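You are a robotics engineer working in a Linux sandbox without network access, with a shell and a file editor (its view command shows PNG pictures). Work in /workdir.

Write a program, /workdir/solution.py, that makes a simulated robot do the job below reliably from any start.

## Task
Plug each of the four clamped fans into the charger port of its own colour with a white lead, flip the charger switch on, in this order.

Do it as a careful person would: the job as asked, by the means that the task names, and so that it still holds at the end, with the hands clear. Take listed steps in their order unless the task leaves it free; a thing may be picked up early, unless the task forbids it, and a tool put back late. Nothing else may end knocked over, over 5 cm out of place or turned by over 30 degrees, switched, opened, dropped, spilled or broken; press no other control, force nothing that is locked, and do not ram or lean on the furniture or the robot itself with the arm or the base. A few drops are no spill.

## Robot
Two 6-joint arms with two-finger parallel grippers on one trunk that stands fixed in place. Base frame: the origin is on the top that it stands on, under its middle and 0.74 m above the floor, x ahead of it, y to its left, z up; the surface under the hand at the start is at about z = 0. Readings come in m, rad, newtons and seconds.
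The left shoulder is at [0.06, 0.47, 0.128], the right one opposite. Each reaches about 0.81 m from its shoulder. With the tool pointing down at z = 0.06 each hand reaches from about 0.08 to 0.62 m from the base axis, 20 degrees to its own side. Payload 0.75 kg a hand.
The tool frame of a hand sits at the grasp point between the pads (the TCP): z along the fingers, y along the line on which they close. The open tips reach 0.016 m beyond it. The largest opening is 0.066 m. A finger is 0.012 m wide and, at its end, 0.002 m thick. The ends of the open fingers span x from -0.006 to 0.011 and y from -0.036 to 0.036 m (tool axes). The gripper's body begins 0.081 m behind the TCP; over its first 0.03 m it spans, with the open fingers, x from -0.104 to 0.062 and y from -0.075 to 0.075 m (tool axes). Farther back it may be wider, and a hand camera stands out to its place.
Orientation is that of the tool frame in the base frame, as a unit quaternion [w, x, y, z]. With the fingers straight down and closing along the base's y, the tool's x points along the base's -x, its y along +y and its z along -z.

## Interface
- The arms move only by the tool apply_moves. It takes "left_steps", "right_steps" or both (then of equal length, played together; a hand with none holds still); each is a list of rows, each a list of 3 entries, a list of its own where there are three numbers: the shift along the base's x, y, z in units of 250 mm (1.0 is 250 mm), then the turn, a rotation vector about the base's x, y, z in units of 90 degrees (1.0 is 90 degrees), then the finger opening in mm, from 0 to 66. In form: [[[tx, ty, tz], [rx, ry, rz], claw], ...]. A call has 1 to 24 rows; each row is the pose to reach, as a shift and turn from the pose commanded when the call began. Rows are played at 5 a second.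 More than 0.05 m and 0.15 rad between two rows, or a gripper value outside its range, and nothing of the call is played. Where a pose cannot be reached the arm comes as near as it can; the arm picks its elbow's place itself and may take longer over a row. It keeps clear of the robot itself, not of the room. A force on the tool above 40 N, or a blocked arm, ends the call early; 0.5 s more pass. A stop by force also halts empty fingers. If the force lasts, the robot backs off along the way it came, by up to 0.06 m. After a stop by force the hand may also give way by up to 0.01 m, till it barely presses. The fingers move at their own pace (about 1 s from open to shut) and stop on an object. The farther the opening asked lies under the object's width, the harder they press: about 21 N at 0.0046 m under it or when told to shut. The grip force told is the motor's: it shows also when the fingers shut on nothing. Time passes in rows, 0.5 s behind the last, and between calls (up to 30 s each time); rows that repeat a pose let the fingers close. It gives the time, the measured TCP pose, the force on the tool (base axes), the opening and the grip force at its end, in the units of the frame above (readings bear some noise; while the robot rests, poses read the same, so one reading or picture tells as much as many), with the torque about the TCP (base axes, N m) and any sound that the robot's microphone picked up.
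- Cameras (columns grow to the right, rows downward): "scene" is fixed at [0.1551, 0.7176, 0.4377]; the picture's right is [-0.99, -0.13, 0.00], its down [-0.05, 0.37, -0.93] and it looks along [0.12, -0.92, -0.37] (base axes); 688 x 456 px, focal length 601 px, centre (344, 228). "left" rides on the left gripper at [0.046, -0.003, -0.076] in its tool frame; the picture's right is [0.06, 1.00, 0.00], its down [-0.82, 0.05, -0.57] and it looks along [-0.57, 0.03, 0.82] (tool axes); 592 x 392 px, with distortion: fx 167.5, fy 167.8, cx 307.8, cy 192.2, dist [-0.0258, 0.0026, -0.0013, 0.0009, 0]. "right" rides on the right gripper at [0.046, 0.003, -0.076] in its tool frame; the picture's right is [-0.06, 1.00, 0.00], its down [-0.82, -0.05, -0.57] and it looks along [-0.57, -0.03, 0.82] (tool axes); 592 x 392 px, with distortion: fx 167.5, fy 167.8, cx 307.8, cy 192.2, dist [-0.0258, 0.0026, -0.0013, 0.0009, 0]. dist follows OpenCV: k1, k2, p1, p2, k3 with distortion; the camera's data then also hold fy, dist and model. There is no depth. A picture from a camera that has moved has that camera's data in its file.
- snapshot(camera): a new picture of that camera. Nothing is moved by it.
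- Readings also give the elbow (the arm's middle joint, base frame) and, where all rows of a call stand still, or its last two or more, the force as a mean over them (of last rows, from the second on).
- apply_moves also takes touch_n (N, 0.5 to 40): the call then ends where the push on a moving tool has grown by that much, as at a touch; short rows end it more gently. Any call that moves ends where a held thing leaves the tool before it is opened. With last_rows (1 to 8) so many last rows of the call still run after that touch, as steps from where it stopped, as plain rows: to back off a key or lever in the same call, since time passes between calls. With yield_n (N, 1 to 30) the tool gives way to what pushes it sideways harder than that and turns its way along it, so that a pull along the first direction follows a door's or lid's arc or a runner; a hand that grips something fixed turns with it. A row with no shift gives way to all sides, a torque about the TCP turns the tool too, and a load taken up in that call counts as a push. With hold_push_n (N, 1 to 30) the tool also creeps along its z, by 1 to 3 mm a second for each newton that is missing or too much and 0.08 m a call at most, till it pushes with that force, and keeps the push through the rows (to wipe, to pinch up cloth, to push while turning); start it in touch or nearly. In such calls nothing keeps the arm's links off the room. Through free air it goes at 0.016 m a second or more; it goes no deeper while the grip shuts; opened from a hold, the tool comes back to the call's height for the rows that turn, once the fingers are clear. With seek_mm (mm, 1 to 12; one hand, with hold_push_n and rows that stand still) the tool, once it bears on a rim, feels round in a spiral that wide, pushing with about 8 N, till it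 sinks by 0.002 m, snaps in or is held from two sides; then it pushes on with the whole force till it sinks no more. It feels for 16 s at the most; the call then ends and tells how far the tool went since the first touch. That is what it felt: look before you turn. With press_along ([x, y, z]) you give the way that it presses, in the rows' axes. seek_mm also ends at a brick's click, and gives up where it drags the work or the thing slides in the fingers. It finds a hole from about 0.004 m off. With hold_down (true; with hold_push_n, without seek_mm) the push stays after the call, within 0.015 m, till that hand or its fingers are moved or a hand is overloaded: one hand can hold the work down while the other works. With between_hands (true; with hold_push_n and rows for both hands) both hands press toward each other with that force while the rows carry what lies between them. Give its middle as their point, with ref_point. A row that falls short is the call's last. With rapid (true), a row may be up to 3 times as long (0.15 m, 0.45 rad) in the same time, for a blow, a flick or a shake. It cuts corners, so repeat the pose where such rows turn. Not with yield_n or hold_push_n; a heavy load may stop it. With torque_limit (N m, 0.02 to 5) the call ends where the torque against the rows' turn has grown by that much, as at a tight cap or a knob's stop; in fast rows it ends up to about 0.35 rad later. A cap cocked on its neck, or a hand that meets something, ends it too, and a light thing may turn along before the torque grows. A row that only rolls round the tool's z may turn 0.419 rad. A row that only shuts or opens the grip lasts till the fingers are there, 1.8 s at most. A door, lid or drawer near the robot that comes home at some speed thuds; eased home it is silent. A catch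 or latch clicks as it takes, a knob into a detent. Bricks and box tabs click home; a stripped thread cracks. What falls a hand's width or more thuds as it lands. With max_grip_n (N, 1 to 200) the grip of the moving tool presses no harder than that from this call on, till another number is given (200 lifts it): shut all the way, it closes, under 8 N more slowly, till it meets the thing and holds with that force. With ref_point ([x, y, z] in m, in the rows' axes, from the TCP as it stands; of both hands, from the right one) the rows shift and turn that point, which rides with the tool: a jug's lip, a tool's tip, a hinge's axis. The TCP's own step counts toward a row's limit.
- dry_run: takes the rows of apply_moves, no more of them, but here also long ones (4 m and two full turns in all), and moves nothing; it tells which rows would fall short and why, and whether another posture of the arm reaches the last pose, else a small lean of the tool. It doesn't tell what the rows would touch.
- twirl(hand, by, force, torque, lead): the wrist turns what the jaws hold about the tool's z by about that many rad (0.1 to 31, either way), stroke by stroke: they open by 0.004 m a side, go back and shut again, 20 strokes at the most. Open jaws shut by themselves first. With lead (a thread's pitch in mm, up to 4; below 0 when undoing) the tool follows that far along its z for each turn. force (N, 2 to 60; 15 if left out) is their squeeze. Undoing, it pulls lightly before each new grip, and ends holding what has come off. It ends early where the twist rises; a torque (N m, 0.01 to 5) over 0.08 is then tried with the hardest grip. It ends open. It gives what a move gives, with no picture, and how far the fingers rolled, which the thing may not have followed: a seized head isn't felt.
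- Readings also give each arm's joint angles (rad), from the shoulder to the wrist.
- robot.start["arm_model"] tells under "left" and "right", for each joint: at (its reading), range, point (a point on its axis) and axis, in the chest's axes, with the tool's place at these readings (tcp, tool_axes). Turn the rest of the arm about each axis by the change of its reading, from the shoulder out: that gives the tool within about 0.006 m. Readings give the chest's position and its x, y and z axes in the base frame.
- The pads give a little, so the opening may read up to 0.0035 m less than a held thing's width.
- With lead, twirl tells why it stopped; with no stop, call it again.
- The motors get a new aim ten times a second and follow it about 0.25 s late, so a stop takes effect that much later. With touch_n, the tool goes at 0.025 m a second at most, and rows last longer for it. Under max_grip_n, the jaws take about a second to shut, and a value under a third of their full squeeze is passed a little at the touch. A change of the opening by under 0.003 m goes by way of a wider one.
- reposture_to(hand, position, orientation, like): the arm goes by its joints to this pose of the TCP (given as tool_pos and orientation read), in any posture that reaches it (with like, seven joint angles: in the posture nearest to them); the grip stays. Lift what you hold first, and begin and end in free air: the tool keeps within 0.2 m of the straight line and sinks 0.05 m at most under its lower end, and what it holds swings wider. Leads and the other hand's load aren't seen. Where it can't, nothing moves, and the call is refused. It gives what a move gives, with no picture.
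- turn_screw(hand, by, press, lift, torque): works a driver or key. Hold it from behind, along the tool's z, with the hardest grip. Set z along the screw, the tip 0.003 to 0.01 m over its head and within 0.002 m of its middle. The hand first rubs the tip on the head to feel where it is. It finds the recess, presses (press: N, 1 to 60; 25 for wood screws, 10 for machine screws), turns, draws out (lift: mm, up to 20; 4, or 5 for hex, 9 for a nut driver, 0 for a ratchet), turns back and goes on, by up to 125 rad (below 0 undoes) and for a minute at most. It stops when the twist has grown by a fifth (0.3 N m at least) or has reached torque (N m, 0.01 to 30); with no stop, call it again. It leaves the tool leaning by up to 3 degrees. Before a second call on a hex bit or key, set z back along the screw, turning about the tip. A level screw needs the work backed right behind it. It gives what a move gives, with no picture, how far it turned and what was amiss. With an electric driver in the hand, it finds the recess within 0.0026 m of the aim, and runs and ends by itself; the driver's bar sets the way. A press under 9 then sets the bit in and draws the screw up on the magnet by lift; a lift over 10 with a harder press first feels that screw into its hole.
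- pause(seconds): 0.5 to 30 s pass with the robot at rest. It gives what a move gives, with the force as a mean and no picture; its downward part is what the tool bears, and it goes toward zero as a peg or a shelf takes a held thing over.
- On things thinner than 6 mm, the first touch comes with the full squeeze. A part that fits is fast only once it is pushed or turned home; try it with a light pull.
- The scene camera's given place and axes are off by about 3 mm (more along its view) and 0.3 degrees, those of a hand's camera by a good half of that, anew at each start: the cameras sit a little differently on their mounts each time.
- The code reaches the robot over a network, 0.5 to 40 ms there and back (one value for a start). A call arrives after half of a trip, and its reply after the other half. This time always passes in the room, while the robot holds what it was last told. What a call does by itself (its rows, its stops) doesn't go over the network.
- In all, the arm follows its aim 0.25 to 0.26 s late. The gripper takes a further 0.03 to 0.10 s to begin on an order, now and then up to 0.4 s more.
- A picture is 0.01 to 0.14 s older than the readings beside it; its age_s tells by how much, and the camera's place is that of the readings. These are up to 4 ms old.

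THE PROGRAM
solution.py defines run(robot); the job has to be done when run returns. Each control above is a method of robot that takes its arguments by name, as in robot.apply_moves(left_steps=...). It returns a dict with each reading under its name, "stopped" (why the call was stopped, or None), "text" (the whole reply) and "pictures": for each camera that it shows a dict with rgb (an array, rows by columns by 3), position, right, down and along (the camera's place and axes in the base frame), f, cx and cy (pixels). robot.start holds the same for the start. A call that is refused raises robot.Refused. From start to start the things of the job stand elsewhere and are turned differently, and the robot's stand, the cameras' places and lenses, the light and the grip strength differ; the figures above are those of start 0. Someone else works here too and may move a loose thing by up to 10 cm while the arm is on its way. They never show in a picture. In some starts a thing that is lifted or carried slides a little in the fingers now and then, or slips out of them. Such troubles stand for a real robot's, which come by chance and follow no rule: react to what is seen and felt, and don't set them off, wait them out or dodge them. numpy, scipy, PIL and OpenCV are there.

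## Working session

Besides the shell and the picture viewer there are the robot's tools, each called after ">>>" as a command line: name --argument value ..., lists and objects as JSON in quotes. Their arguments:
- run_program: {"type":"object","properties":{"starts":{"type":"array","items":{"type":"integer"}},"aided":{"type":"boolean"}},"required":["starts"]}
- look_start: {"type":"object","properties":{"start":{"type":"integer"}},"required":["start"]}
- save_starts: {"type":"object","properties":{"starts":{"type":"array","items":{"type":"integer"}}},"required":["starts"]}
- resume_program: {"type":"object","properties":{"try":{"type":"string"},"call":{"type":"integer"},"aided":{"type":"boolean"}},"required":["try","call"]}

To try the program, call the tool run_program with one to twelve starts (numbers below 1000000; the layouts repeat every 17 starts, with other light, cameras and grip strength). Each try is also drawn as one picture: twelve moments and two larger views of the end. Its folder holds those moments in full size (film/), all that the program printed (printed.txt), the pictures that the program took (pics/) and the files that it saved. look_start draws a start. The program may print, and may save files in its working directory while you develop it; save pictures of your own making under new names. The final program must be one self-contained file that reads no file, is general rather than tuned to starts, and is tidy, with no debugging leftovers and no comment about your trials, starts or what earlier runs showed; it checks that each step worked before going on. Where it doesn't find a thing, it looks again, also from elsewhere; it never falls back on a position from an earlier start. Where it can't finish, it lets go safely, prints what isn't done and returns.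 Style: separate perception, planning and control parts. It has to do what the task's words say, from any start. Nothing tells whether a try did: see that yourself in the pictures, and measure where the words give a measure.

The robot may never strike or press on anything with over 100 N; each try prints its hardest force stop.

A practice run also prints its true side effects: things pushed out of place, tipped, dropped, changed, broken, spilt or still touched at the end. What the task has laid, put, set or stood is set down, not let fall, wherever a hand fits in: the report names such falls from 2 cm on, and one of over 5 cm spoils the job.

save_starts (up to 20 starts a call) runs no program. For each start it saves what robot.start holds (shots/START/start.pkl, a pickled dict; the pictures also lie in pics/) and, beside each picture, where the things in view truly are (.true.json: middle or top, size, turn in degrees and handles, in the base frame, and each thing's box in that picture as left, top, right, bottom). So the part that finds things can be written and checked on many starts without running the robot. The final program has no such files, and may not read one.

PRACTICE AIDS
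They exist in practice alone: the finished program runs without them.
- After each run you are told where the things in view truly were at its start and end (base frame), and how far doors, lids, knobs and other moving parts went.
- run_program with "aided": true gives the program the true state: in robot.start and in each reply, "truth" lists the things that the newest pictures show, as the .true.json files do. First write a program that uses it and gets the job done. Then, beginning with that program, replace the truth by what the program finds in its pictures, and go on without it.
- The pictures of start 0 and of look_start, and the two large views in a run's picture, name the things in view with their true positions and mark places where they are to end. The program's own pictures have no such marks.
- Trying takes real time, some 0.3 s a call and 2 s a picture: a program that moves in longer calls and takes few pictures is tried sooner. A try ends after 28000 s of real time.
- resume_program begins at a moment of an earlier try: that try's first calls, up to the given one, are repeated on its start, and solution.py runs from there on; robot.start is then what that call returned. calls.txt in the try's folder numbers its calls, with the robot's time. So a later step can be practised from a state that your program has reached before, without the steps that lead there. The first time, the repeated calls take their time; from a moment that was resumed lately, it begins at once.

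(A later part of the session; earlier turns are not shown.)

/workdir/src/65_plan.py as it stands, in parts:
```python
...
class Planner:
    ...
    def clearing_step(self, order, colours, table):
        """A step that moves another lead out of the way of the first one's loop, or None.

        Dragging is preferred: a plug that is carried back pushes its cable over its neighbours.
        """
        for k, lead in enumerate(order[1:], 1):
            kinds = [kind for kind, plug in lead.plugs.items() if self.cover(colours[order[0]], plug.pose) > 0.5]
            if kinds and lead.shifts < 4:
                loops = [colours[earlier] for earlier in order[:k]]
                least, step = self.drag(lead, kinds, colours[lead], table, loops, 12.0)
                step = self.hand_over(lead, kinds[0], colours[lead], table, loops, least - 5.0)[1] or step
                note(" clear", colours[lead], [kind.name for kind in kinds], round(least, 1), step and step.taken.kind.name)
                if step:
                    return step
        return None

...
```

```bash
cd /workdir; cat src/80_job.py
```

```text
# ======================================================================================
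# Control: the job
# ======================================================================================

def note(*words):
    pass


class Job:
    ROUNDS = 30
    # Where the plug's tip is aimed in one attempt after another: mm beside and over the middle.
    AIMS = ((0, 0), (0, 0), (0, 2), (0, -2), (1.8, 0), (-1.8, 0), (0, 3.5), (0, -3.5))

    def __init__(self, robot):
        start = robot.start
        chest = pose(nearest_rotation(np.array(start["chest axes"]).T), start["chest position"])
        self.calibration = Calibration({side: Kinematics(start["arm_model"][side], chest) for side in SIDES})
        self.eyes = Eyes(robot, self.calibration)
        self.arms = {side: Arm(robot, side, self.calibration) for side in SIDES}
        self.leads = [Lead({}, {}, {}) for _ in COLOURS]
        self.planner = Planner(self.calibration, self.leads)
        self.resting = set()
        self.switched_on = False

    # ---- moving about

    def travel(self, arm, hand, opening):
        arm.rise()
        for stop in self.planner.free_way(arm.hand, hand):
            arm.travel(stop, opening=opening)
        return arm

    def rest(self, side):
        if side not in self.resting:
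            self.travel(self.arms[side], self.planner.rest[side], 66.0)
            self.resting.add(side)

    def go(self, side, hand, opening=66.0):
        """Bring one hand to a pose in free air, with the other one out of the way."""
        self.rest(SIDES[1 - SIDES.index(side)])
        self.resting.discard(side)
        return self.travel(self.arms[side], hand, opening)

    # ---- looking

    def find_rig(self):
        """Find the charger and the fans, and calibrate each arm on them."""
        calibration, pictures = self.calibration, []
        for side in SIDES[::-1]:
            for hand in self.planner.first_views(side):
                own = [self.eyes.search(self.go(side, hand))]
                if own[0].agreed:
                    break
            else:
                raise Trouble(f"the {side} camera doesn't find the charger")
            own += [self.eyes.search(self.go(*view)) for view in self.planner.rig_views((0.2, 0.0), (side,))]
            self.eyes.measure_mount(side, own)
            pictures += own
        for view in self.planner.rig_views((0.28, 0.14, 0.38), SIDES):
            if len(calibration.confirmed) < len(calibration.THINGS):
                pictures.append(self.eyes.search(self.go(*view)))
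        missing = [name for name in calibration.THINGS if name not in calibration.confirmed]
        if missing:
            raise Trouble(f"these were not found: {', '.join(missing)}")
        calibration.anchor()
        for colour in COLOURS:
            calibration.refit(colour, pictures)

    def take_views(self, views):
        active = [side for side in SIDES if side not in self.resting]
        views = sorted(views, key=lambda view: (view[0] not in active, view[0]))
        return [self.eyes.look(self.go(*view)) for view in views]

    def survey(self):
        """Look at the table, from more places while a plug is missing or none is easy to take.

        Give the next step, if there is one, and the table's map.
        """
        places = [lead.places.get(kind) for lead in self.leads for kind in lead.loose()]
        nearby = None if any(place is None for place in places) else places
        pictures, step = [], None
        for around, aside in ((nearby, 0.0), (None, 0.09), (None, -0.09)):
            pictures += self.take_views(self.planner.table_views(around, aside))
            table = self.eyes.read_table(pictures, self.leads)
            note("survey", [(lead.colour, [k.name for k in lead.seated], {k.name[0]: (p.at[:2].round(3).tolist(), round(np.degrees(heading_of(p.pose))), round(float(p.quality), 2)) for k, p in lead.plugs.items()}) for lead in self.leads])
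            complete = all(len(lead.plugs) == len(lead.loose()) for lead in self.leads)
            step = self.planner.next_step(table)
            if complete and step and (aside or self.planner.is_easy(step, table)):
                break
        return step, table

    def check_seats(self):
        """Look at all of the sockets; a plug that isn't home counts as loose again."""
        pictures = self.take_views(self.planner.rig_views((0.2, 0.0), SIDES))
        for arm in self.arms.values():
            arm.heard_pop = False
        for lead in self.leads:
            for kind in tuple(lead.seated):
                if not self.eyes.shows_seated(pictures, lead.colour, kind) and not self.look_at_seat(lead.colour, kind):
                    print(f"The {kind.name} is not in the {lead.colour} socket.")
                    del lead.seated[kind]

    def look_at_seat(self, colour, kind):
        """Whether a close look, from one side or another, shows the plug home in its socket."""
        return any(self.eyes.shows_seated([self.eyes.look(self.go(*view))], colour, kind)
                   for view in self.planner.close_views(self.calibration.seat(colour, kind)))

    # ---- handling a plug

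    def find_again(self, arm, plug, slack, turns=(0.0,)):
        """A new picture of a lying plug, and the plug as it shows there."""
        picture = self.eyes.look(arm)
        fit = best_fit(fit_lying_plug(picture, plug.kind, plug.pose @ on_table(0, 0, turn), slack) for turn in turns)
        note(" fit", round(fit.share, 2), (untwist(inverse(plug.pose) @ fit.pose) * 1000).round(1))
        if fit.share < 0.42:
            raise Trouble(f"the {plug.kind.name} is no longer where it was seen")
        return picture, Plug(plug.kind, fit.pose, fit.share)

    def pick_up(self, plug, grip, goals, table):
        """Take a plug from the table, with a grip that can bring it to the goals."""
        kind = plug.kind
        hover = shift(z=HOVER) @ level(plug.pose, kind) @ hold_of(kind, grip)
        arm = self.go(grip.side, self.planner.clear_above(hover, 66.0))
        picture, plug = self.find_again(arm, plug, 5 * MM, (0.0,) if kind is CABLE else (0.0, np.pi))
        grips = self.planner.grips(plug, [*table.pictures, picture], goals, (grip.side,))
        if not grips:
            raise Trouble(f"the {kind.name} can't be taken where it lies now")
        grip = grips[0][1]
        note(" grip", round(grips[0][0], 2), grip)
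        hand = level(plug.pose, kind) @ hold_of(kind, grip)
        arm.set_fingers(2 * (kind.half_width + grip.room))
        arm.move(shift(z=0.9 * HOVER) @ hand, shift(z=18 * MM) @ hand, step=0.012)
        _, plug = self.find_again(arm, plug, 3 * MM)
        self.lower(arm, level(plug.pose, kind) @ hold_of(kind, grip), 0.8 if kind is CABLE else 1.3)
        arm.set_fingers(0.0)
        note(" shut", arm.width, arm.force)
        held = between_fingers(inverse(arm.hand) @ plug.pose)
        hold = Hold(arm, kind, held, held, level(plug.pose, kind))
        if not hold.firm():
            raise Trouble(f"the fingers shut to {arm.width / MM:.1f} mm, which is not the {kind.name} alone")
        if kind is not CABLE:
            hold.pose = self.eyes.held_plug(arm, kind, hold.pose)
        return hold

    @staticmethod
    def lower(arm, hand, within):
        """Bring the open fingers down beside a plug, to within so many mm of their height."""
        arm.settle(shift(z=10.5 * MM) @ hand, FINGER_END, 1.5, 3.0)
        arm.nudge(shift(z=4.5 * MM) @ hand, FINGER_END)
        arm.settle(hand, FINGER_END, 1.6, within)
        note(" down", (arm.miss(hand, FINGER_END) * 1000).round(1), arm.force)
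        if arm.miss(hand, FINGER_END)[2] < -3.5 * MM:
            raise Trouble("the fingers don't come down to the table")

    def carry_to(self, hold, goal):
        stops = self.planner.way(hold.plug, goal, hold.kind)
        reply = hold.arm.move(*map(hold.hand_for, stops), step=0.018)
        note(" carried", hold.arm.width, hold.arm.force, reply["stopped"])
        if reply["stopped"] or not hold.firm():
            raise Trouble(f"carrying the {hold.kind.name} ended early: {reply['stopped'] or 'it left the fingers'}")

    def lay_down(self, hold, place):
        hold.pose = hold.first_pose
        self.carry_to(hold, shift(z=0.014) @ place)
        hold.arm.nudge(hold.hand_for(shift(z=6 * MM) @ place), FINGER_END)
        hold.arm.settle(hold.hand_for(shift(z=1 * MM) @ place), FINGER_END, 3.0, 1.5)
        hold.arm.let_go()

    def plug_in(self, hold, colour):
        """Bring the held plug to its socket and push it till it snaps home."""
        arm, kind = hold.arm, hold.kind

        def tip_at(depth, off):
            """The plug's pose with its tip so deep in the socket and so far off its middle (mm)."""
            return self.calibration.socket(colour, kind) @ shift(*np.array([depth, *off]) * MM - plug_tip(kind))

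        self.carry_to(hold, tip_at(-30, (0, 0)))
        for off in self.AIMS:
            arm.move(hold.hand_for(tip_at(-18, off)), step=0.006)
            hold.pose = self.eyes.held_plug(arm, kind, hold.pose)
            for depth in (-11, -6):
                arm.nudge(hold.hand_for(tip_at(depth, off)), hold.tip)
            hold.pose = self.eyes.held_plug(arm, kind, hold.pose)
            arm.nudge(hold.hand_for(tip_at(-3.5, off)), hold.tip)
            arm.settle(hold.hand_for(tip_at(-1.5, off)), hold.tip, 0.9, 0.9)
            note(" aim", off, (carry(inverse(self.calibration.socket(colour, kind)) @ arm.hand, hold.tip) / MM).round(1))
            if self.push(hold, self.calibration.socket(colour, kind)):
                arm.let_go()
                return
            if not hold.firm():
                raise Trouble(f"the {kind.name} left the fingers at its socket")
        raise Trouble(f"the {kind.name} doesn't go into the {colour} socket")

    def push(self, hold, socket):
        """Push the held plug on, step by step, till it snaps home; else draw it back."""
        arm, way = hold.arm, socket[:3, 0]

        def depth():
            return carry(inverse(socket) @ arm.hand, hold.tip)[0] / MM

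        hand, first_depth, first_force = arm.hand, depth(), arm.force @ way
        for travel in np.arange(4.0, 32.0, 3.0):
            reply = arm.move(shift(*travel * MM * way) @ hand, step=0.0016, learn=False)
            force, lag = first_force - arm.force @ way, travel - (depth() - first_depth)
            note("  push", travel, round(depth(), 1), round(force, 1), heard(reply, "snap"))
            if heard(reply, "snap"):
                if force < 18 and not reply["stopped"]:
                    arm.move(shift(*(travel + 3) * MM * way) @ hand, step=0.0016, learn=False)
                    note("  push", travel, round(depth(), 1), round(first_force - arm.force @ way, 1), False)
                return True
            if reply["stopped"] or lag > 7.0 and force > (26 if depth() > 3.2 else 14):
                break
        arm.move(shift(*-(depth() + 26) * MM * way) @ arm.hand, step=0.004)
        return False

    def do(self, step, table):
        """Take a plug to its socket or its place; on trouble it is put back on the table."""
        lead, kind = step.lead, step.kind
        goals = self.planner.way_in(step.colour, kind) if step.place is None else self.planner.way_down(step.place)
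        lead.shifts += step.place is not None
        hold = self.pick_up(step.taken, step.grip, goals, table)
        try:
            if step.place is None:
                self.plug_in(hold, step.colour)
            else:
                self.lay_down(hold, step.place)
        except Trouble:
            lead.places[kind] = hold.plug[:3, 3]
            if hold.firm() and hold.kind is not CABLE:
                self.put_back(lead, hold, table)
            raise
        if step.place is None:
            self.confirm(step, hold.arm)
        lead.places.update({end: placed[:3, 3] for end, placed in step.ends.items()})

    def put_back(self, lead, hold, table):
        place = self.planner.put_back(lead, hold.kind, table, hold.arm.side, hold.first_pose)
        place = hold.origin if place is None else place
        lead.places[hold.kind] = place[:3, 3]
        self.lay_down(hold, place)

    def confirm(self, step, arm):
        """Count a plug as seated if it shows so once the hand has let it go."""
        lead, kind, colour = step.lead, step.kind, step.colour
        plug = Plug(kind, self.calibration.seat(colour, kind))
        lead.places[kind] = plug.at
        if not (self.eyes.shows_seated([self.eyes.look(arm)], colour, kind) or self.look_at_seat(colour, kind)):
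            raise Trouble(f"the {kind.name} has not stayed in the {colour} socket")
        lead.colour, lead.seated[kind] = colour, plug
        for each in self.leads:
            each.shifts = 0

    def connect_fans(self):
        for _ in range(self.ROUNDS):
            if any(arm.heard_pop for arm in self.arms.values()) or not any(lead.loose() for lead in self.leads):
                self.check_seats()
            if not any(lead.loose() for lead in self.leads):
                return
            step, table = self.survey()
            if step is None:
                raise Trouble("no plug lies where it can be taken")
            note("STEP", step.colour, step.kind.name, step.taken.kind.name, step.taken.at.round(3), step.grip, None if step.place is None else step.place[:3, 3].round(3))
            try:
                self.do(step, table)
            except Trouble as trouble:
                print(f"Trying again: {trouble}")
                step.lead.failures += 1
                self.arms[step.grip.side].let_go()
        raise Trouble("too many attempts have failed")

    # ---- the switch

    def see_switch(self, near):
        """The rocker's place and whether it is on, from the first view near a place that shows it."""
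        for view in self.planner.close_views(near):
            seen = read_switch(self.eyes.look(self.go(*view)), self.calibration.thing("charger"))
            if seen:
                return seen
        return None

    def press_switch(self, rocker):
        """Press the rocker's far end with the shut fingertips till it clicks."""
        corner = np.array(FINGER_TIP_REAR) * MM
        side, hand = self.planner.pressing(rocker @ shift(0.6 * ROCKER_HALF[0] * MM, 0, ROCKER_HEIGHT * MM), corner)
        arm = self.go(side, shift(z=0.03) @ hand, opening=0.0)
        self.eyes.look(arm)
        arm.nudge(shift(z=0.013) @ hand, corner)
        arm.settle(shift(z=0.007) @ hand, corner, 1.5, 1.5)
        start, first_force = arm.hand, arm.force[2]
        for travel in np.arange(3.0, 22.0, 2.0):
            reply = arm.move(shift(z=-travel * MM) @ start, step=0.0016, learn=False)
            note("  press", travel, (arm.miss(hand, corner) * -1000).round(1), arm.force, "click" in reply["text"])
            if heard(reply, "click") or reply["stopped"] or arm.force[2] - first_force > 18:
                break
        arm.move(shift(z=0.035) @ arm.hand, step=0.008)

    def switch_on(self):
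        charger = self.calibration.thing("charger")
        halves = (charger @ shift(0.05, y, CHARGER_HEIGHT * MM) for y in (-0.045, 0.045))
        seen = next(filter(None, map(self.see_switch, halves)), None)
        for _ in range(3):
            if seen is None:
                raise Trouble("the charger's switch doesn't show")
            self.press_switch(seen[0])
            seen = self.see_switch(seen[0] @ shift(z=ROCKER_HEIGHT * MM))
            if seen and seen[1]:
                self.switched_on = True
                return
        raise Trouble("the switch doesn't stay on")

    # ---- the end

    def clear_hands(self):
        for side in SIDES:
            if self.arms[side].opening == 0:
                self.arms[side].let_go()
            self.rest(side)

    def left_undone(self):
        connected = {lead.colour for lead in self.leads if not lead.loose()}
        undone = [f"the {colour} fan is not connected" for colour in COLOURS if colour not in connected]
        return undone + ([] if self.switched_on else ["the charger is not switched on"])


def run(robot):
    job = Job(robot)
    for stage in ((job.find_rig, job.connect_fans, job.switch_on), (job.clear_hands,)):
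        try:
            for step in stage:
                step()
        except (Trouble, robot.Refused) as trouble:
            print(f"Stopped: {trouble}")
    undone = job.left_undone()
    print(f"Not done: {'; '.join(undone)}." if undone else "All four fans are connected and the charger is on.")
```

```bash
cd /workdir; cat src/60_eyes.py src/70_arm.py
```

```text
# ======================================================================================
# Perception: the hand cameras
# ======================================================================================

class Eyes:
    """Takes the hand cameras' pictures and keeps the calibration up to date with them."""

    def __init__(self, robot, calibration):
        self.robot, self.calibration = robot, calibration
        self.gains, self.nominal = {}, {}
        for side in SIDES:
            data = robot.start["pictures"][side]
            self.gains[side] = white_balance(data["rgb"])
            tool = calibration.kinematics[side].forward(read_joints(robot.start, side, calibration.kinematics[side]))
            self.nominal[side] = inverse(tool) @ Picture(data, self.gains[side]).read_pose
            calibration.mounts[side] = self.nominal[side]

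    def take(self, arm):
        picture = Picture(self.robot.snapshot(camera=arm.side)["pictures"][arm.side], self.gains[arm.side])
        picture.side, picture.opening = arm.side, arm.width
        picture.joints = arm.kinematics.solve(picture.read_pose @ inverse(self.nominal[arm.side]), arm.joints)[0]
        arm.joints = picture.joints
        self.calibration.place(picture)
        return picture

    def look(self, arm, reach=4.0):
        picture = self.take(arm)
        picture.agreed = self.calibration.learn(picture, reach)
        return picture

    def search(self, arm):
        """A picture in which the charger and the fans are first sought by their colours."""
        picture = self.take(arm)
        picture.sightings = spot_rig(picture, self.calibration)
        picture.agreed = self.calibration.learn(picture, 9.0, picture.sightings) if picture.sightings else 0
        return picture

    def measure_mount(self, side, pictures):
        self.calibration.remount(side, camera_mount(pictures, self.nominal[side]))

    def read_table(self, pictures, leads):
        """Make a map of the table and find the leads' loose plugs on it."""
        charger = self.calibration.thing("charger")
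        table = TableMap(pictures, charger[:2, 3] - (0.38, 0.52), charger[:2, 3] + (0.12, 0.48))
        seated = [plug for lead in leads for plug in lead.seated.values()]

        def loose_at(place):
            """Whether what shows at a place is neither the charger, nor a fan, nor a plug in them."""
            for picture in table.best_pictures(place, 1):
                sights = ((carry(inverse(placed), [picture.pose[:3, 3], place]), solid)
                          for placed, solid in self.calibration.solids())
                lifted = ((picture.on_plane(picture.project(place), plug.at[2])[0], plug) for plug in seated)
                return not (any(solid.covers(sight[0], sight[1:])[0] for sight, solid in sights)
                            or any(np.linalg.norm(point - plug.at) < 9 * MM for point, plug in lifted))
            return False

        share_out(leads, find_plugs(table, loose_at), table)
        return table

    def held_plug(self, arm, kind, held):
        """The held plug's pose in the hand, from a new picture and from how it sat before."""
        picture = self.look(arm)
        shape, expected = bladeless_shape(kind), picture.hand @ held
        fit = fit_pose([picture], shape, expected, (2 * MM, 0.3 * MM, 0.4 * MM, 0.01, 0.08, 0.012), 3.0)
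        note(" held", round(fit.share, 2), (untwist(inverse(expected) @ fit.pose) * 1000)[[0, 2, 4]].round(1), picture.good)
        if fit.share < 0.7:
            spread = (5 * MM, 0.5 * MM, 1.5 * MM, 0.02, 0.25, 0.03)
            starts = (twist((along * MM, 0, 0, 0, pitch, 0)) for along, pitch in product((-8, -4, 0, 4, 8), (-0.25, 0, 0.25)))
            slid = [fit_pose([picture], shape, expected, spread, 4.0, expected @ start) for start in starts]
            fit = max([fit, *slid], key=lambda option: option.share - 0.05 * (option is not fit)
                      - np.abs(untwist(inverse(expected) @ option.pose)) @ (20, 0, 20, 0, 0.5, 0))
            note(" slid", round(fit.share, 2), (untwist(inverse(expected) @ fit.pose) * 1000).round(1))
        if fit.share < 0.45:
            raise Trouble(f"the {kind.name} doesn't show between the fingers as it should")
        return inverse(picture.hand) @ fit.pose

    def shows_seated(self, pictures, colour, kind):
        """Whether the nearest of these pictures shows a plug that is home in its socket."""
        seat = self.calibration.seat(colour, kind)
        pictures = [picture for picture in pictures if unhidden(picture, seat[:3, 3])]
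        if not pictures:
            return False
        picture = min(pictures, key=lambda picture: np.linalg.norm(picture.pose[:3, 3] - seat[:3, 3]))
        fit = fit_pose([picture], bladeless_shape(kind), seat, (4 * MM, 1 * MM, 0.5 * MM, 0.03, 0.04, 0.08), 3.5)
        note(" seat", colour, kind.name, round(fit.share, 2), (untwist(inverse(seat) @ fit.pose) * 1000).round(1))
        return fit.share > 0.5 and (inverse(seat) @ fit.pose)[0, 3] > -3.5 * MM


# ======================================================================================
# Control: one arm
# ======================================================================================

def heard(reply, sound):
    return any(line.startswith("heard") and sound in line for line in reply["text"].splitlines())


class Play:
    """Each joint rests off its command by a sag, less half its play in the way it last moved."""

    HALF = np.array([2.2, 17.0, 9.0, 3.5, 4.5, 3.0]) * 1e-3

    def __init__(self):
        self.values = np.c_[[0, 0, 0.02, 0, -0.01, 0], self.HALF]
        self.covariance = np.array([np.diag([0.01, 0.2 * half]) ** 2 for half in self.HALF])

    def offsets(self, ways):
        return self.values[:, 0] - ways * self.values[:, 1]

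    def learn(self, ways, offsets, travel):
        for joint, way in enumerate(ways):
            drift = np.array([0.1 * travel + 0.001, 0.12 * self.HALF[joint] * min(travel / 0.2, 1.0)])
            covariance = self.covariance[joint] + np.diag(drift ** 2)
            if way:
                row = np.array([1.0, -way])
                gain = covariance @ row / (row @ covariance @ row + 6e-4 ** 2)
                self.values[joint] += gain * (offsets[joint] - row @ self.values[joint])
                covariance -= np.outer(gain, row @ covariance)
            self.covariance[joint] = covariance
        self.values[:, 1] = np.clip(self.values[:, 1], 0.6 * self.HALF, 1.5 * self.HALF)


class Arm:
    """Moves one hand to true poses, making up for the arm's errors and the play in its joints."""

    STEP, TURN, ROWS = 0.045, 0.14, 24

    def __init__(self, robot, side, calibration):
        self.robot, self.side, self.calibration = robot, side, calibration
        self.kinematics = calibration.kinematics[side]
        self.play = Play()
        self.opening = 66.0
        self.heard_pop = False
        self.read(robot.start)
        self.aim = self.joints.copy()

    def read(self, reply):
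        self.joints = read_joints(reply, self.side, self.kinematics)
        self.force = np.array(reply[f"{self.side}_contact_force"])
        self.width = reply[f"{self.side}_width"]
        self.heard_pop |= heard(reply, "pop")

    @property
    def hand(self):
        return self.calibration.hand(self.side, self.joints)

    def path(self, targets, step):
        """Joint angles along straight lines through the targets."""
        here, path = self.hand, [self.joints]
        for target in targets:
            way = gap(target, here)
            count = int(max(np.linalg.norm(way[:3]) / step, np.linalg.norm(way[3:]) / (0.9 * self.TURN))) + 1
            for part in np.arange(1, count + 1) / count:
                between = part_way(here, target, part)
                joints, reached = self.calibration.joints(self.side, between, path[-1])
                if not reached:
                    raise Trouble(f"the {self.side} arm can't reach {between[:3, 3].round(2)}")
                path.append(joints)
            here = target
        return path[1:]

    def move(self, *targets, step=0.035, **options):
        return self.follow(self.path(targets, step), **options)

    def travel(self, target, **options):
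        """A move through free air; by the joints where the straight line is out of reach."""
        try:
            path = self.path([target], 0.04)
        except Trouble:
            joints, reached = self.calibration.joints(self.side, target, self.joints)
            if not reached:
                raise
            path = np.linspace(self.joints, joints, 12)[1:]
        reply = self.follow(path, **options)
        if reply["stopped"]:
            raise Trouble(f"the {self.side} arm was stopped: {reply['stopped']}")

    def lift(self, height, back=0.0, step=0.015):
        """Lift the hand; by the shoulder alone where the straight way is out of reach."""
        try:
            path = self.path([shift(-back, 0, height) @ self.hand], step)
        except Trouble:
            turn = np.eye(6)[1] * height / self.kinematics.jacobian(self.joints)[0][2, 1]
            path = np.linspace(self.joints, self.joints + turn, 5)[1:]
        self.follow(path)

    def rise(self):
        """Lift the fingertips over the plugs, the cables and the charger."""
        low = carry(self.hand, FINGER_END)[2]
        if low < HOVER - 0.01:
            self.lift(HOVER + 0.005 - low)
        elif low < 0.09:
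            self.lift(0.02, back=0.015)

    def follow(self, path, opening=None, learn=True, **options):
        """Go through these joint angles. Give the reply of the last call."""
        self.opening = self.opening if opening is None else opening
        start, here, aim, ways, aims = self.joints, self.joints, self.aim, np.zeros(6), []
        for joints in path:
            moving = np.abs(joints - here) > 3e-4
            ways = np.where(moving, np.sign(joints - here), ways)
            if not aims:
                aims.append(np.where(moving, here - self.play.offsets(ways), aim))
            here = np.where(moving, joints, here)
            aim = np.where(moving, joints - self.play.offsets(ways), aim)
            aims.append(aim)
        reply = self.command(aims + [aim], **options)
        if learn and not reply["stopped"]:
            self.play.learn(ways, self.joints - self.aim, np.abs(self.joints - start).max())
        return reply

    def command(self, aims, **options):
        """Send these joint aims as they are, in as many calls as that takes."""
        rows = [self.aim]
        for aim in aims:
            way = gap(self.kinematics.forward(aim), self.kinematics.forward(rows[-1]))
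            count = int(max(np.linalg.norm(way[:3]) / self.STEP, np.linalg.norm(way[3:]) / self.TURN)) + 1
            rows += list(np.linspace(rows[-1], aim, count + 1)[1:])
        for first in range(1, len(rows), self.ROWS):
            begin, batch = self.kinematics.forward(self.aim), rows[first:first + self.ROWS]
            ways = [gap(self.kinematics.forward(aim), begin) for aim in batch]
            steps = [[(way[:3] / 0.25).tolist(), (way[3:] / (np.pi / 2)).tolist(), float(self.opening)]
                     for way in ways]
            try:
                reply = self.robot.apply_moves(**{f"{self.side}_steps": steps}, **options)
            except self.robot.Refused as refusal:
                raise Trouble(f"a move of the {self.side} arm was refused: {refusal}") from refusal
            self.read(reply)
            self.aim = batch[-1]
            if reply["stopped"] or np.abs(self.joints - self.aim).max() > 0.12:
                self.aim, self.play = self.joints.copy(), Play()
                break
        return reply

    def nudge(self, target, point=(0.0, 0.0, 0.0)):
        """A short move that puts a point of the hand right; the wrist stays if it is nearly so."""
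        joints, reached = self.calibration.joints(self.side, target, self.joints)
        if not reached:
            raise Trouble(f"the {self.side} arm can't reach {target[:3, 3].round(2)}")
        wanted = carry(self.kinematics.forward(joints), point)
        joints[3:] = np.where(np.abs(joints - self.joints)[3:] < 0.008, self.joints[3:], joints[3:])
        jacobian, tool = self.kinematics.jacobian(joints)
        slopes = jacobian[:3, :3] + np.cross(jacobian[3:, :3].T, tool[:3, :3] @ point).T
        joints[:3] += np.linalg.solve(slopes.T @ slopes + 1e-5 * np.eye(3), slopes.T @ (wanted - carry(tool, point)))
        count = int(np.linalg.norm(wanted - carry(self.kinematics.forward(self.joints), point)) / 0.008) + 1
        return self.follow(np.linspace(self.joints, joints, count + 1)[1:])

    def miss(self, target, point=(0.0, 0.0, 0.0)):
        return carry(target, point) - carry(self.hand, point)

    def settle(self, target, point, sideways, upward):
        """Nudge till a point of the hand is within so many mm of its place. Give whether it is."""
        for _ in range(4):
            self.nudge(target, point)
            miss = self.miss(target, point) / MM
            if abs(miss @ target[:3, 1]) < sideways and abs(miss[2]) < upward and np.linalg.norm(miss) < upward + 2:
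                return True
        return False

    def set_fingers(self, opening, **options):
        self.opening = opening
        return self.command([self.aim], **options)

    def let_go(self):
        """Stop pushing, open the fingers a little and lift them off."""
        if self.opening == 0:
            self.command([self.joints - self.play.offsets(np.zeros(6))] * 2)
            self.set_fingers(max(self.width / MM, 12.0) + 9.0)
        self.lift(0.03, step=0.008)


@dataclass
class Hold:
    """A plug in a hand: its pose there now and when it was taken, and where it was taken from."""

    arm: Arm
    kind: PlugKind
    pose: np.ndarray
    first_pose: np.ndarray
    origin: np.ndarray

    @property
    def plug(self):
        return self.arm.hand @ self.pose

    @property
    def tip(self):
        """The plug's tip in the tool frame."""
        return carry(self.pose, plug_tip(self.kind))

    def hand_for(self, plug):
        return plug @ inverse(self.pose)

    def firm(self):
        """Whether the fingers stand as far apart as the plug, less their give, is wide."""
        give = 2 * self.kind.half_width - self.arm.width / MM
        return self.arm.opening == 0 and (-0.5 < give < 3.3 if self.kind is CABLE else 0.3 < give < 2.3)


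def between_fingers(held):
    """A plug's pose in the hand once the shutting fingers have centred and squared it."""
    along, across = unit(held[:3, 0] * (1, 0, 1)), np.array([0.0, np.sign(held[1, 1]), 0.0])
    return pose(np.c_[along, across, np.cross(along, across)], held[:3, 3] * (1, 0, 1))
```

```bash
cd /workdir; cat src/40_table.py; cat dev/t_tab.py; cat dev/build.py; cat dev/hook.py
```

```text
# ======================================================================================
# Perception: the leads on the table
# ======================================================================================

def unhidden(picture, points):
    """Whether points show in a hand camera's picture, behind the fingers or between them."""
    eye = carry(inverse(picture.hand), picture.pose[:3, 3])
    rays = carry(inverse(picture.hand), points) - eye
    at_tips = eye + rays * (FINGER_TIP_REAR[2] * MM - eye[2]) / np.maximum(rays[..., 2:], 1e-6)
    between = (np.abs(at_tips[..., 1]) < picture.opening / 2 - 2 * MM) & (at_tips[..., 0] > -0.12)
    return picture.inside(points, 2) & (between | (at_tips[..., 0] > 9 * MM))


class TableMap:
    """The table seen from above, each cell taken from the picture that shows it best."""

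    CELL, HEIGHT, UNSEEN = 1.25 * MM, 4 * MM, 0.4

    def __init__(self, pictures, low, high):
        self.pictures, self.low = pictures, np.array(low)
        xs, ys = (np.arange(a, b, self.CELL) for a, b in zip(low, high))
        self.points = np.stack(np.meshgrid(xs, ys, [self.HEIGHT], indexing="ij"), -1)[:, :, 0]
        coarseness = np.array([self.coarseness(picture, self.points) for picture in pictures])
        self.source, self.seen = coarseness.argmin(0), coarseness.min(0) < 1.0
        self.pale, self.foreign = np.zeros(self.seen.shape, np.float32), np.zeros(self.seen.shape, bool)
        for k, picture in enumerate(pictures):
            mine = self.seen & (self.source == k)
            self.pale[mine] = picture.sample(picture.pale, self.points, cv2.INTER_LINEAR)[mine]
            self.foreign[mine] = picture.sample(picture.colours, self.points)[mine] & (GREEN | WHITE) == 0
        self.foreign = ndimage.binary_opening(self.foreign, np.ones((7, 7)))
        self.likely_pale = np.where(self.seen, self.pale, self.UNSEEN)

    @staticmethod
    def coarseness(picture, points):
        rays = picture.pose[:3, 3] - points
        distance = np.linalg.norm(rays, axis=-1)
        return np.where(unhidden(picture, points), picture.depth(points) * (distance / rays[..., 2]) ** 1.5, 9.0)

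    def cells(self, points):
        return (points[..., :2] - self.low) / self.CELL

    def at(self, points, layer=None):
        """The paleness, or another layer's values, at points given by x and y."""
        layer = self.likely_pale if layer is None else layer
        return ndimage.map_coordinates(layer, np.moveaxis(self.cells(points), -1, 0), order=1, cval=self.UNSEEN)

    def crowding(self, cable):
        """A layer that tells, from 0 to 1, how near each cell is to anything but the lead with this cable."""
        own = np.zeros(self.seen.shape, np.uint8)
        tips = [np.array([end, end + 25 * MM * unit(end - inner)]) for end, inner in (cable[:2], cable[:-3:-1])]
        for points, width in ((cable, 11 * MM), *((tip, 24 * MM) for tip in tips)):
            cv2.polylines(own, [self.cells(points)[:, ::-1].round().astype(np.int32)], False, 1, int(width / self.CELL))
        taken = ndimage.binary_opening(self.pale > 0.5, np.ones((2, 2))) & (own == 0) | self.foreign
        nearness = np.clip(1 - ndimage.distance_transform_edt(~taken) * self.CELL / 0.03, 0, 1) ** 2
        return np.maximum(nearness, 0.2 * self.UNSEEN * ~self.seen)

    def in_the_air(self, points):
        """The paleness at points in space, over all of the pictures that show them."""
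        shown = np.array([unhidden(picture, points) for picture in self.pictures])
        pale = np.array([picture.sample(picture.pale, points[None], cv2.INTER_LINEAR)[0] for picture in self.pictures])
        return 1 - np.sqrt(((shown * (1 - pale) ** 2).sum(0) + 0.15) / (shown.sum(0) + 0.5))

    def best_pictures(self, point, count):
        ranked = sorted(self.pictures, key=lambda picture: self.coarseness(picture, point))
        return [picture for picture in ranked[:count] if self.coarseness(picture, point) < 1.0]

    def lumps(self):
        """Places of white things that are too thick to be cable."""
        disc = cv2.getStructuringElement(cv2.MORPH_ELLIPSE, (7, 7))
        thick = cv2.GaussianBlur(cv2.morphologyEx(self.pale, cv2.MORPH_OPEN, disc), (0, 0), 4.0)
        peaks = (thick == cv2.dilate(thick, np.ones((9, 9)))) & (thick > 0.42)
        return [self.points[i, j] for i, j in np.argwhere(peaks)]


def plug_stencil():
    """Points (plug's frame) and weights: white on the body and the cable, dark round them."""
    points, weights = [], []
    for xs, ys, weight in ((np.arange(-11, 12, 2), (-5, -2, 2, 5), 2.0), (np.arange(-33, -14, 2), (0,), 0.7),
                           (np.arange(-12, 13, 3), (-13, 13), -0.8), (np.arange(-26, -17, 2), (-7, 7), -0.6),
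                           ((15, 17), (-3, 0, 3), 0.3), ((26, 29, 32), (-3, 0, 3), -0.5)):
        cells = [(x * MM, y * MM, 0) for x in xs for y in ys]
        points += cells
        weights += [weight / len(cells)] * len(cells)
    return np.array(points), np.array(weights) / 3.0


LYING = np.array([4 * MM, 4 * MM, 0.7 * MM, 0.05, 0.03, 0.15])


def level(placed, kind):
    """The pose of a plug that lies flat on the table at this place."""
    return on_table(placed[0, 3], placed[1, 3], heading_of(placed), kind.half_height * MM)


def fit_lying_plug(picture, kind, placed, slack):
    """Fit a plug that lies on the table, within about `slack` of where it is expected."""
    flat = level(placed, kind)
    reach = np.clip(slack / picture.pixel_size(flat[:3, 3]), 2.5, 9.0)
    fits = [fit_pose([picture], lying_shape(kind), flat, LYING, reach, flat @ shift(x=along * slack))
            for along in (0.0, -0.8, 0.8)]
    return best_fit(fits)


def find_plugs(table, keep):
    """The loose plugs on a table map; `keep` says at which places one can lie."""
    stencil, weights = plug_stencil()
    headings = np.radians(np.arange(0, 360, 7.5))
    turned = np.array([carry(on_table(0, 0, heading), stencil) for heading in headings])
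    nearby = np.array([(x * MM, y * MM, 0) for x in range(-8, 9, 2) for y in range(-8, 9, 2)])
    plugs = []
    for lump in filter(keep, table.lumps()):
        scores = table.at(lump + nearby[:, None, None] + turned[None]) @ weights
        first = scores.max(0).argmax()
        if scores.max() < 0.55:
            continue
        pictures, options = table.best_pictures(lump, 2), []
        for way, kind in product((first, (first + len(headings) // 2) % len(headings)), (WIDE, NARROW)):
            place = lump + nearby[scores[:, way].argmax()]
            fits = [fit_lying_plug(pictures[0], kind, on_table(*place[:2], headings[way]), 3.5 * MM)]
            fits += [fit_pose([other], lying_shape(kind), fits[0].pose, LYING / 3, 3.0) for other in pictures[1:]]
            share = np.average([fit.share for fit in fits], weights=(2, 1)[:len(fits)])
            options.append(Plug(kind, fits[0].pose, 0.6 * share + 0.4 * scores[:, way].max()))
        plugs.append(max(options, key=lambda plug: plug.quality))
    kept = []
    for plug in sorted(plugs, key=lambda plug: -plug.quality):
        if plug.quality > 0.6 and all(np.linalg.norm(plug.at - other.at) > 12 * MM for other in kept):
            kept.append(plug)
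    return kept


# The likeliest ways of a cable: how long they are so far, their costs, last headings and points.
Trails = namedtuple("Trails", "length costs headings points")


def follow_cable(table, plug, length):
    """Follow the cable from a plug by a beam search; give the trails after each step.

    From a plug on the table the cable is taken to lie, from one in a socket to hang.
    """
    hanging = plug.at[2] > 0.02
    step, width = (5 * MM, 600) if hanging else (4 * MM, 900)
    turns, climbs = (-21, -14, -8, -3, 0, 3, 8, 14, 21), (-8, -3, 0, 3, 8) if hanging else (0,)
    bends = np.radians(list(product(turns, climbs)))
    places, angles = plug.tail[None], np.array([[heading_of(plug.pose) + np.pi, 0.0]])
    costs, last_bends, points = np.zeros(1), np.zeros((1, 2)), places[:, None]
    for count in range(1, int(length / step)):
        parents = np.repeat(np.arange(len(costs)), len(bends))
        bend = np.tile(bends, (len(costs), 1))
        angles = angles[parents] + bend
        heading, climb = angles.T
        way = np.c_[np.cos(heading) * np.cos(climb), np.sin(heading) * np.cos(climb), np.sin(climb)]
        places = places[parents] + step * way
        if hanging:
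            highest = plug.at[2] + 0.01 - 0.1 * count * step
            astray = (places[:, 2] - np.clip(places[:, 2], 1 * MM, highest)) / (5 * MM)
            misfit = (1 - table.in_the_air(places)) ** 2 + astray ** 2
        else:
            misfit = (1 - (table.at(places) + table.at(places - step / 2 * way)) / 2) ** 2
        costs = costs[parents] + misfit + 1.5 * (bend ** 2 + (bend - last_bends[parents]) ** 2).sum(1)
        cells = np.c_[places / (2 * MM), wrap(angles) / 0.12].round().astype(int) @ 1000 ** np.arange(5)
        order = np.argsort(costs)
        chosen = order[np.sort(np.unique(cells[order], return_index=True)[1])][:width]
        places, angles, costs, last_bends = places[chosen], angles[chosen], costs[chosen], bend[chosen]
        points = np.concatenate([points[parents[chosen]], places[:, None]], axis=1)
        yield Trails(count * step, costs, angles[:, 0], points)


# A cable between two plugs: how badly it fits the pictures, and its points from the narrow plug on.
Join = namedtuple("Join", "cost points")
NO_JOIN = Join(np.inf, None)


def from_narrow(points, start):
    return points if start.kind is NARROW else points[::-1]


def find_joins(table, start, ends):
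    """For each of some plugs, the best way to it that is about as long as a cable."""
    best = [NO_JOIN] * len(ends)
    for trails in follow_cable(table, start, 1.15 * CABLE_LENGTH * MM) if ends else ():
        for k, end in enumerate(ends):
            total = (trails.costs + (np.linalg.norm((trails.points[:, -1] - end.tail)[:, :2], axis=1) / (3 * MM)) ** 2
                     + (wrap(trails.headings - heading_of(end.pose)) / 0.4) ** 2
                     + ((trails.length / MM - CABLE_LENGTH) / 8) ** 2)
            if total.min() < best[k].cost:
                best[k] = Join(total.min(), from_narrow(trails.points[total.argmin()], start))
    return best


def cable_of(table, lead, kind):
    """Points along a lead's cable from its narrow plug on; unless known, as traced from this end or the other."""
    if lead.cable is not None:
        return lead.cable
    start = lead.plugs.get(kind) or {**lead.plugs, **lead.seated}[other_end(kind)]
    *_, trails = follow_cable(table, start, CABLE_LENGTH * MM)
    return from_narrow(trails.points[0], start)


def cable_pieces(table, points):
    """(distance along a cable, piece) for its pieces that lie on the table and show well."""
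    step = np.linalg.norm(points[1] - points[0])
    for k in range(3, len(points) - 3, 3):
        way = points[k - 2] - points[k + 2]
        placed = on_table(*points[k, :2], np.arctan2(way[1], way[0]))
        for picture in table.best_pictures(placed[:3, 3], 1) if points[k, 2] < 9 * MM else ():
            fit = fit_lying_plug(picture, CABLE, placed, 2.5 * MM)
            if fit.share > 0.6:
                yield k * step, Plug(CABLE, level(fit.pose, CABLE), fit.share)


def occupancy(pictures, points, plug=None):
    """From 0 to 1: whether points are white in all of the pictures that show them clear of this plug."""
    flat, least = points.reshape(-1, 3), np.inf
    for picture in pictures:
        shown = unhidden(picture, flat)
        if plug:
            local, blur = inverse(plug.pose), 1.7 * picture.pixel_size(plug.at)
            for block in own_blocks(plug.kind):
                shown &= ~block.covers(carry(local, picture.pose[:3, 3]), carry(local, flat), blur)
        least = np.minimum(least, np.where(shown, picture.sample(picture.pale, flat[None], cv2.INTER_LINEAR)[0], np.inf))
    return np.where(np.isfinite(least), least, 0.0).reshape(points.shape[:-1])


@dataclass(eq=False)
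class Lead:
    """What is known of a lead, by the kind of each end: where it was last seen, the loose plugs
    as the newest look showed them, and the plugs that are in the sockets of its colour."""

    places: dict
    plugs: dict
    seated: dict
    cable: np.ndarray = None
    colour: str = None
    failures: int = 0
    shifts: int = 0

    def loose(self):
        return [kind for kind in KINDS if kind not in self.seated]


def share_out(leads, plugs, table):
    """Tell which plug belongs to which lead, by the cables and by where the plugs were before."""
    found = {kind: [plug for plug in plugs if plug.kind is kind][:len(leads) + 1] for kind in KINDS}
    starts = [plug for lead in leads if lead.loose() for plug in lead.seated.values()]
    starts += found[NARROW] if any(not lead.seated for lead in leads) else []
    joined = {}
    for start in starts:
        ends = found[other_end(start.kind)]
        joined.update({frozenset((start, end)): join for end, join in zip(ends, find_joins(table, start, ends))})
    note(" joins", [[round(min(joined[frozenset((start, end))].cost, 9999)) for end in found[other_end(start.kind)]] for start in starts])

    @cache
    def doubt(lead, *given):
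        ends = {**dict(zip(KINDS, given)), **lead.seated}
        cost = min(joined.get(frozenset(ends.values()), NO_JOIN).cost, 25.0 if lead.seated else 40.0)
        for kind in lead.loose():
            if ends[kind] is None:
                cost += 12.0
            elif kind in lead.places:
                moved = np.linalg.norm(ends[kind].at - lead.places[kind])
                cost += 6.0 * min(moved / 0.02, 1.0) + 20.0 * moved
                cost += 100.0 * any(np.linalg.norm(ends[kind].at - other.at) > (CABLE_LENGTH + 35) * MM
                                    for other in lead.seated.values())
        return cost

    def ways(kind):
        takers = [lead for lead in leads if kind in lead.loose()]
        padded = found[kind] + [None] * max(len(takers) - len(found[kind]), 1)
        return [dict(zip(takers, chosen)) for chosen in dict.fromkeys(permutations(padded, len(takers)))]

    best = min(product(*map(ways, KINDS)),
               key=lambda choice: sum(doubt(lead, choice[0].get(lead), choice[1].get(lead)) for lead in leads))
    for lead in leads:
        lead.plugs = {kind: given[lead] for kind, given in zip(KINDS, best) if given.get(lead)}
        lead.places.update({kind: plug.at for kind, plug in lead.plugs.items()})
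        join = joined.get(frozenset({**lead.plugs, **lead.seated}.values()), NO_JOIN)
        lead.cable = join.points if join.cost < 25.0 else None
"""t_tab.py names...: read the table, plan the next step, draw"""
import sys,time; sys.path.insert(0,'/workdir/dev')
from tab import *
g['note']=(lambda *a: print(*a) if a[0] in os.environ.get('N',' clear, order').split(',') else None)
ims=[]
for name in sys.argv[1:]:
    t=time.time(); eyes,pics,leads,planner=restore(name); table=eyes.read_table(pics,leads); t1=time.time()
    step=planner.next_step(table); im,px,box=canvas(table,float(os.environ.get('S',0.62)))
    for c,col in zip(COLOURS,((180,105,255),(255,0,160),(0,255,255),(255,160,0))): cv2.polylines(im,[px(eyes.calibration.loop(c))],False,col,1,cv2.LINE_AA)
    if step:
        box(step.taken.pose,(0,255,0),12,6)
        if step.place is not None:
            box(step.place,(255,255,0),6,6); cv2.line(im,tuple(px(step.taken.at)),tuple(px(step.place[:3,3])),(0,255,0),1,cv2.LINE_AA)
            for T in step.ends.values(): box(T,(0,0,255)); cv2.line(im,tuple(px(T[:3,3])),tuple(px(step.place[:3,3])),(0,0,255),1,cv2.LINE_AA)
    print(name,round(t1-t,1),round(time.time()-t1,1),step and (step.colour,step.kind.name,step.taken.kind.name,step.grip.side,step.place is not None))
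    cv2.putText(im,name,(50,20),0,0.5,(0,255,255),1); ims.append(im[:,int(im.shape[1]*.09):-int(im.shape[1]*.03)])
mont(ims,int(os.environ.get("C",4)),os.environ.get('O','/workdir/view/a.png'))
"""build.py [final | EXPERIMENT.py]: concatenate src/*.py into solution.py"""
import sys,glob
def source(): return ''.join(open(f).read() for f in sorted(glob.glob('/workdir/src/*.py')))
if __name__=='__main__':
    text=source(); arg=sys.argv[1] if len(sys.argv)>1 else None
    if arg!='final':
        if arg: text+='\n\n'+open(arg).read()
        text+='\n\n'+open('/workdir/dev/hook.py').read()
    open('/workdir/solution.py','w').write(text); compile(text,'solution.py','exec'); print('built',len(text.splitlines()),'lines')
# ---- development hook: records every call
import pickle as _pickle, traceback as _tb, time as _time
np.set_printoptions(suppress=True, linewidth=200)
class _Recorder:
    def __init__(s, robot):
        s._r = robot; s.start = robot.start; s.Refused = robot.Refused; s.calls = []; s.last = robot.start
        s._f = open('rec.pkl', 'wb'); s._dump('start', {}, robot.start); s.n = 0
    def _dump(s, name, kw, reply):
        r = dict(reply)
        if r.get('pictures'):
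            r['pictures'] = {k: dict(v, rgb=cv2.imencode('.png', v['rgb'], [cv2.IMWRITE_PNG_COMPRESSION, 1])[1]) for k, v in r['pictures'].items()}
        _pickle.dump((name, kw, r), s._f); s._f.flush()
    def __getattr__(s, name):
        f = getattr(s._r, name)
        def call(**kw):
            s.n += 1
            try: reply = f(**kw)
            except s.Refused as e:
                s._dump(name, kw, {'refused': str(e)}); raise
            s._dump(name, kw, reply); s.last = reply
            return reply
        return call
_log = open('log.txt', 'w', buffering=1); _rec = [None]
def note(*w): _print(_rec[0].n if _rec[0] else '', *w, file=_log)
_print = print
def print(*w): note('PRINT', *w); _print(*w)
_inner = run
def run(robot):
    t = _time.time(); r = _rec[0] = _Recorder(robot)
    try: _inner(r)
    except Exception: print(_tb.format_exc()[-1500:])
    print('calls', r.n, 'real s', round(_time.time() - t), 'cpu', round(_time.process_time()))
```

```bash
cd /workdir; export OMP_NUM_THREADS=1 OPENBLAS_NUM_THREADS=1; cat src/00_head.py; python dev/t_tab.py L4 L6 L9 L15 2>&1 | tail -20
```

```text
"""Plug each clamped fan into the charger port of its colour, then switch the charger on.

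The hand cameras are fitted to the known shapes of the charger and the fans. That tells where
these stand and calibrates both arms, which then put in one plug after another under sight.
"""
from collections import namedtuple
from dataclasses import dataclass
from functools import cache, partial
from itertools import permutations, product

import cv2
import numpy as np
from scipy import ndimage

MM = 0.001
SIDES = ("left", "right")


class Trouble(Exception):
    """A step did not work; the message says what was seen or felt."""


# ======================================================================================
# Geometry
# ======================================================================================

def pose(turn=None, at=(0.0, 0.0, 0.0)):
    out = np.eye(4)
    if turn is not None:
        out[:3, :3] = turn
    out[:3, 3] = at
    return out


def rotation(vector):
    return cv2.Rodrigues(np.asarray(vector, float))[0]


def rotation_vector(turn):
    return cv2.Rodrigues(np.ascontiguousarray(turn))[0].ravel()


def nearest_rotation(matrix):
    left, _, right = np.linalg.svd(matrix)
    return left @ right


def from_quaternion(quaternion):
    w, axis = quaternion[0], np.asarray(quaternion[1:], float)
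    size = np.linalg.norm(axis)
    return rotation(axis / max(size, 1e-12) * 2 * np.arctan2(size, w))


def shift(x=0.0, y=0.0, z=0.0):
    return pose(at=(x, y, z))


def twist(vector):
    """The pose made of a shift (first three numbers) and a rotation vector (last three)."""
    return pose(rotation(vector[3:]), vector[:3])


def untwist(placed):
    return np.r_[placed[:3, 3], rotation_vector(placed[:3, :3])]


def on_table(x, y, heading, z=0.0):
    return pose(rotation((0, 0, heading)), (x, y, z))


def inverse(placed):
    return pose(placed[:3, :3].T, -placed[:3, :3].T @ placed[:3, 3])


def carry(placed, points):
    return np.asarray(points, float) @ placed[:3, :3].T + placed[:3, 3]


def gap(target, start):
    """Shift and rotation vector, in base axes, that take one pose to another."""
    return np.r_[target[:3, 3] - start[:3, 3], rotation_vector(target[:3, :3] @ start[:3, :3].T)]


def part_way(start, target, part):
    """The pose that lies so far along the straight way from one pose to another."""
    way = part * gap(target, start)
    return pose(rotation(way[3:]) @ start[:3, :3], start[:3, 3] + way[:3])


def heading_of(placed):
    return np.arctan2(placed[1, 0], placed[0, 0])


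def wrap(angle):
    return (angle + np.pi) % (2 * np.pi) - np.pi


def unit(vectors):
    return vectors / (np.linalg.norm(vectors, axis=-1, keepdims=True) + 1e-12)


def lattice(xs, ys, zs):
    """All of the points, in metres, that have these coordinates in mm."""
    return np.stack(np.meshgrid(xs, ys, zs, indexing="ij"), -1) * MM


def hand_pose(at, heading=0.0, lean=0.0):
    """The tool pointing down, leaned so that the fingers point towards the heading."""
    down = np.diag([-1.0, 1.0, -1.0])
    return pose(rotation((0, 0, heading)) @ rotation((0, -lean, 0)) @ down, at)


class Kinematics:
    """One arm's joints, from the model that the robot gives."""

    def __init__(self, model, chest):
        self.used = [k for k, axis in enumerate(model["axis"]) if np.linalg.norm(axis) > 0.5]
        self.zero = np.array(model["at"])[self.used]
        self.limits = np.array(model["range"])[self.used]
        self.points = carry(chest, np.array(model["point"])[self.used])
        self.axes = unit(np.array(model["axis"])[self.used]) @ chest[:3, :3].T
        self.tool = chest @ pose(nearest_rotation(np.array(model["tool_axes"]).T), model["tcp"])

    def _links(self, joints):
        links = [np.eye(4)]
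        for axis, point, angle in zip(self.axes, self.points, joints - self.zero):
            turn = rotation(axis * angle)
            links.append(links[-1] @ pose(turn, point - turn @ point))
        return np.array(links)

    def forward(self, joints):
        return self._links(joints)[-1] @ self.tool

    def jacobian(self, joints):
        links = self._links(joints)
        tool = links[-1] @ self.tool
        axes = np.einsum("kij,kj->ki", links[:-1, :3, :3], self.axes)
        return np.vstack([np.cross(axes, tool[:3, 3] - self._pivots(links)).T, axes.T]), tool

    def _pivots(self, links):
        return np.einsum("kij,kj->ki", links[:-1, :3, :3], self.points) + links[:-1, :3, 3]

    def pivots(self, joints):
        return self._pivots(self._links(joints))

    def solve(self, target, near):
        """Joint angles for a tool pose, found from a nearby posture, and whether they reach it."""
        joints = np.array(near, float)
        for _ in range(25):
            jacobian, tool = self.jacobian(joints)
            miss = gap(target, tool)
            if np.abs(miss).max() < 1e-6:
                return joints, True
            step = np.linalg.solve(jacobian.T @ jacobian + 1e-5 * np.eye(6), jacobian.T @ miss)
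            joints = np.clip(joints + step * min(1.0, 0.4 / np.abs(step).max()), *self.limits.T)
        return joints, False


def read_joints(reply, side, kinematics):
    """An arm's joint angles; the tool's position sharpens their coarse readings."""
    rough = np.array(reply[f"{side}_joint angles"])[kinematics.used]
    jacobian, tool = kinematics.jacobian(rough)
    slopes, miss = jacobian[:3], np.array(reply[f"{side}_tool_pos"]) - tool[:3, 3]
    return rough + slopes.T @ np.linalg.solve(slopes @ slopes.T + 0.01 * np.eye(3), miss)
 order ['pink', 'blue', 'purple', 'yellow'] 3.0
 clear yellow ['wide plug'] 9.1 wide plug
L4 10.3 8.0 ('yellow', 'wide plug', 'wide plug', 'left', True)
 order ['pink', 'blue', 'yellow', 'purple'] 3.0
 clear yellow ['narrow plug', 'wide plug'] 6.5 narrow plug
L6 7.1 5.2 ('yellow', 'narrow plug', 'narrow plug', 'right', True)
 order ['blue', 'pink', 'purple', 'yellow'] 6.0
 clear pink ['narrow plug', 'wide plug'] 6.6 narrow plug
L9 7.9 3.5 ('pink', 'narrow plug', 'narrow plug', 'right', True)
 order ['blue', 'purple', 'yellow', 'pink'] 3.0
 clear pink ['narrow plug'] 5.8 narrow plug
L15 6.8 4.5 ('pink', 'narrow plug', 'narrow plug', 'right', True)
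```

```bash
cd /workdir; export OMP_NUM_THREADS=1 OPENBLAS_NUM_THREADS=1; sed -i 's/loops, least - 5.0)/loops, least - 9.0)/' src/65_plan.py; S=0.8 C=2 python dev/t_tab.py L4 L6 L9 L15 2>&1 | tail -20
```

```text
 order ['pink', 'blue', 'purple', 'yellow'] 3.0
 clear yellow ['wide plug'] 9.1 cable
L4 12.2 7.7 ('yellow', 'wide plug', 'cable', 'left', True)
 order ['pink', 'blue', 'yellow', 'purple'] 3.0
 clear yellow ['narrow plug', 'wide plug'] 6.5 cable
L6 10.0 4.5 ('yellow', 'narrow plug', 'cable', 'right', True)
 order ['blue', 'pink', 'purple', 'yellow'] 6.0
 clear pink ['narrow plug', 'wide plug'] 6.6 cable
L9 6.6 4.0 ('pink', 'narrow plug', 'cable', 'right', True)
 order ['blue', 'purple', 'yellow', 'pink'] 3.0
 clear pink ['narrow plug'] 5.8 cable
L15 6.6 5.0 ('pink', 'narrow plug', 'cable', 'right', True)
```

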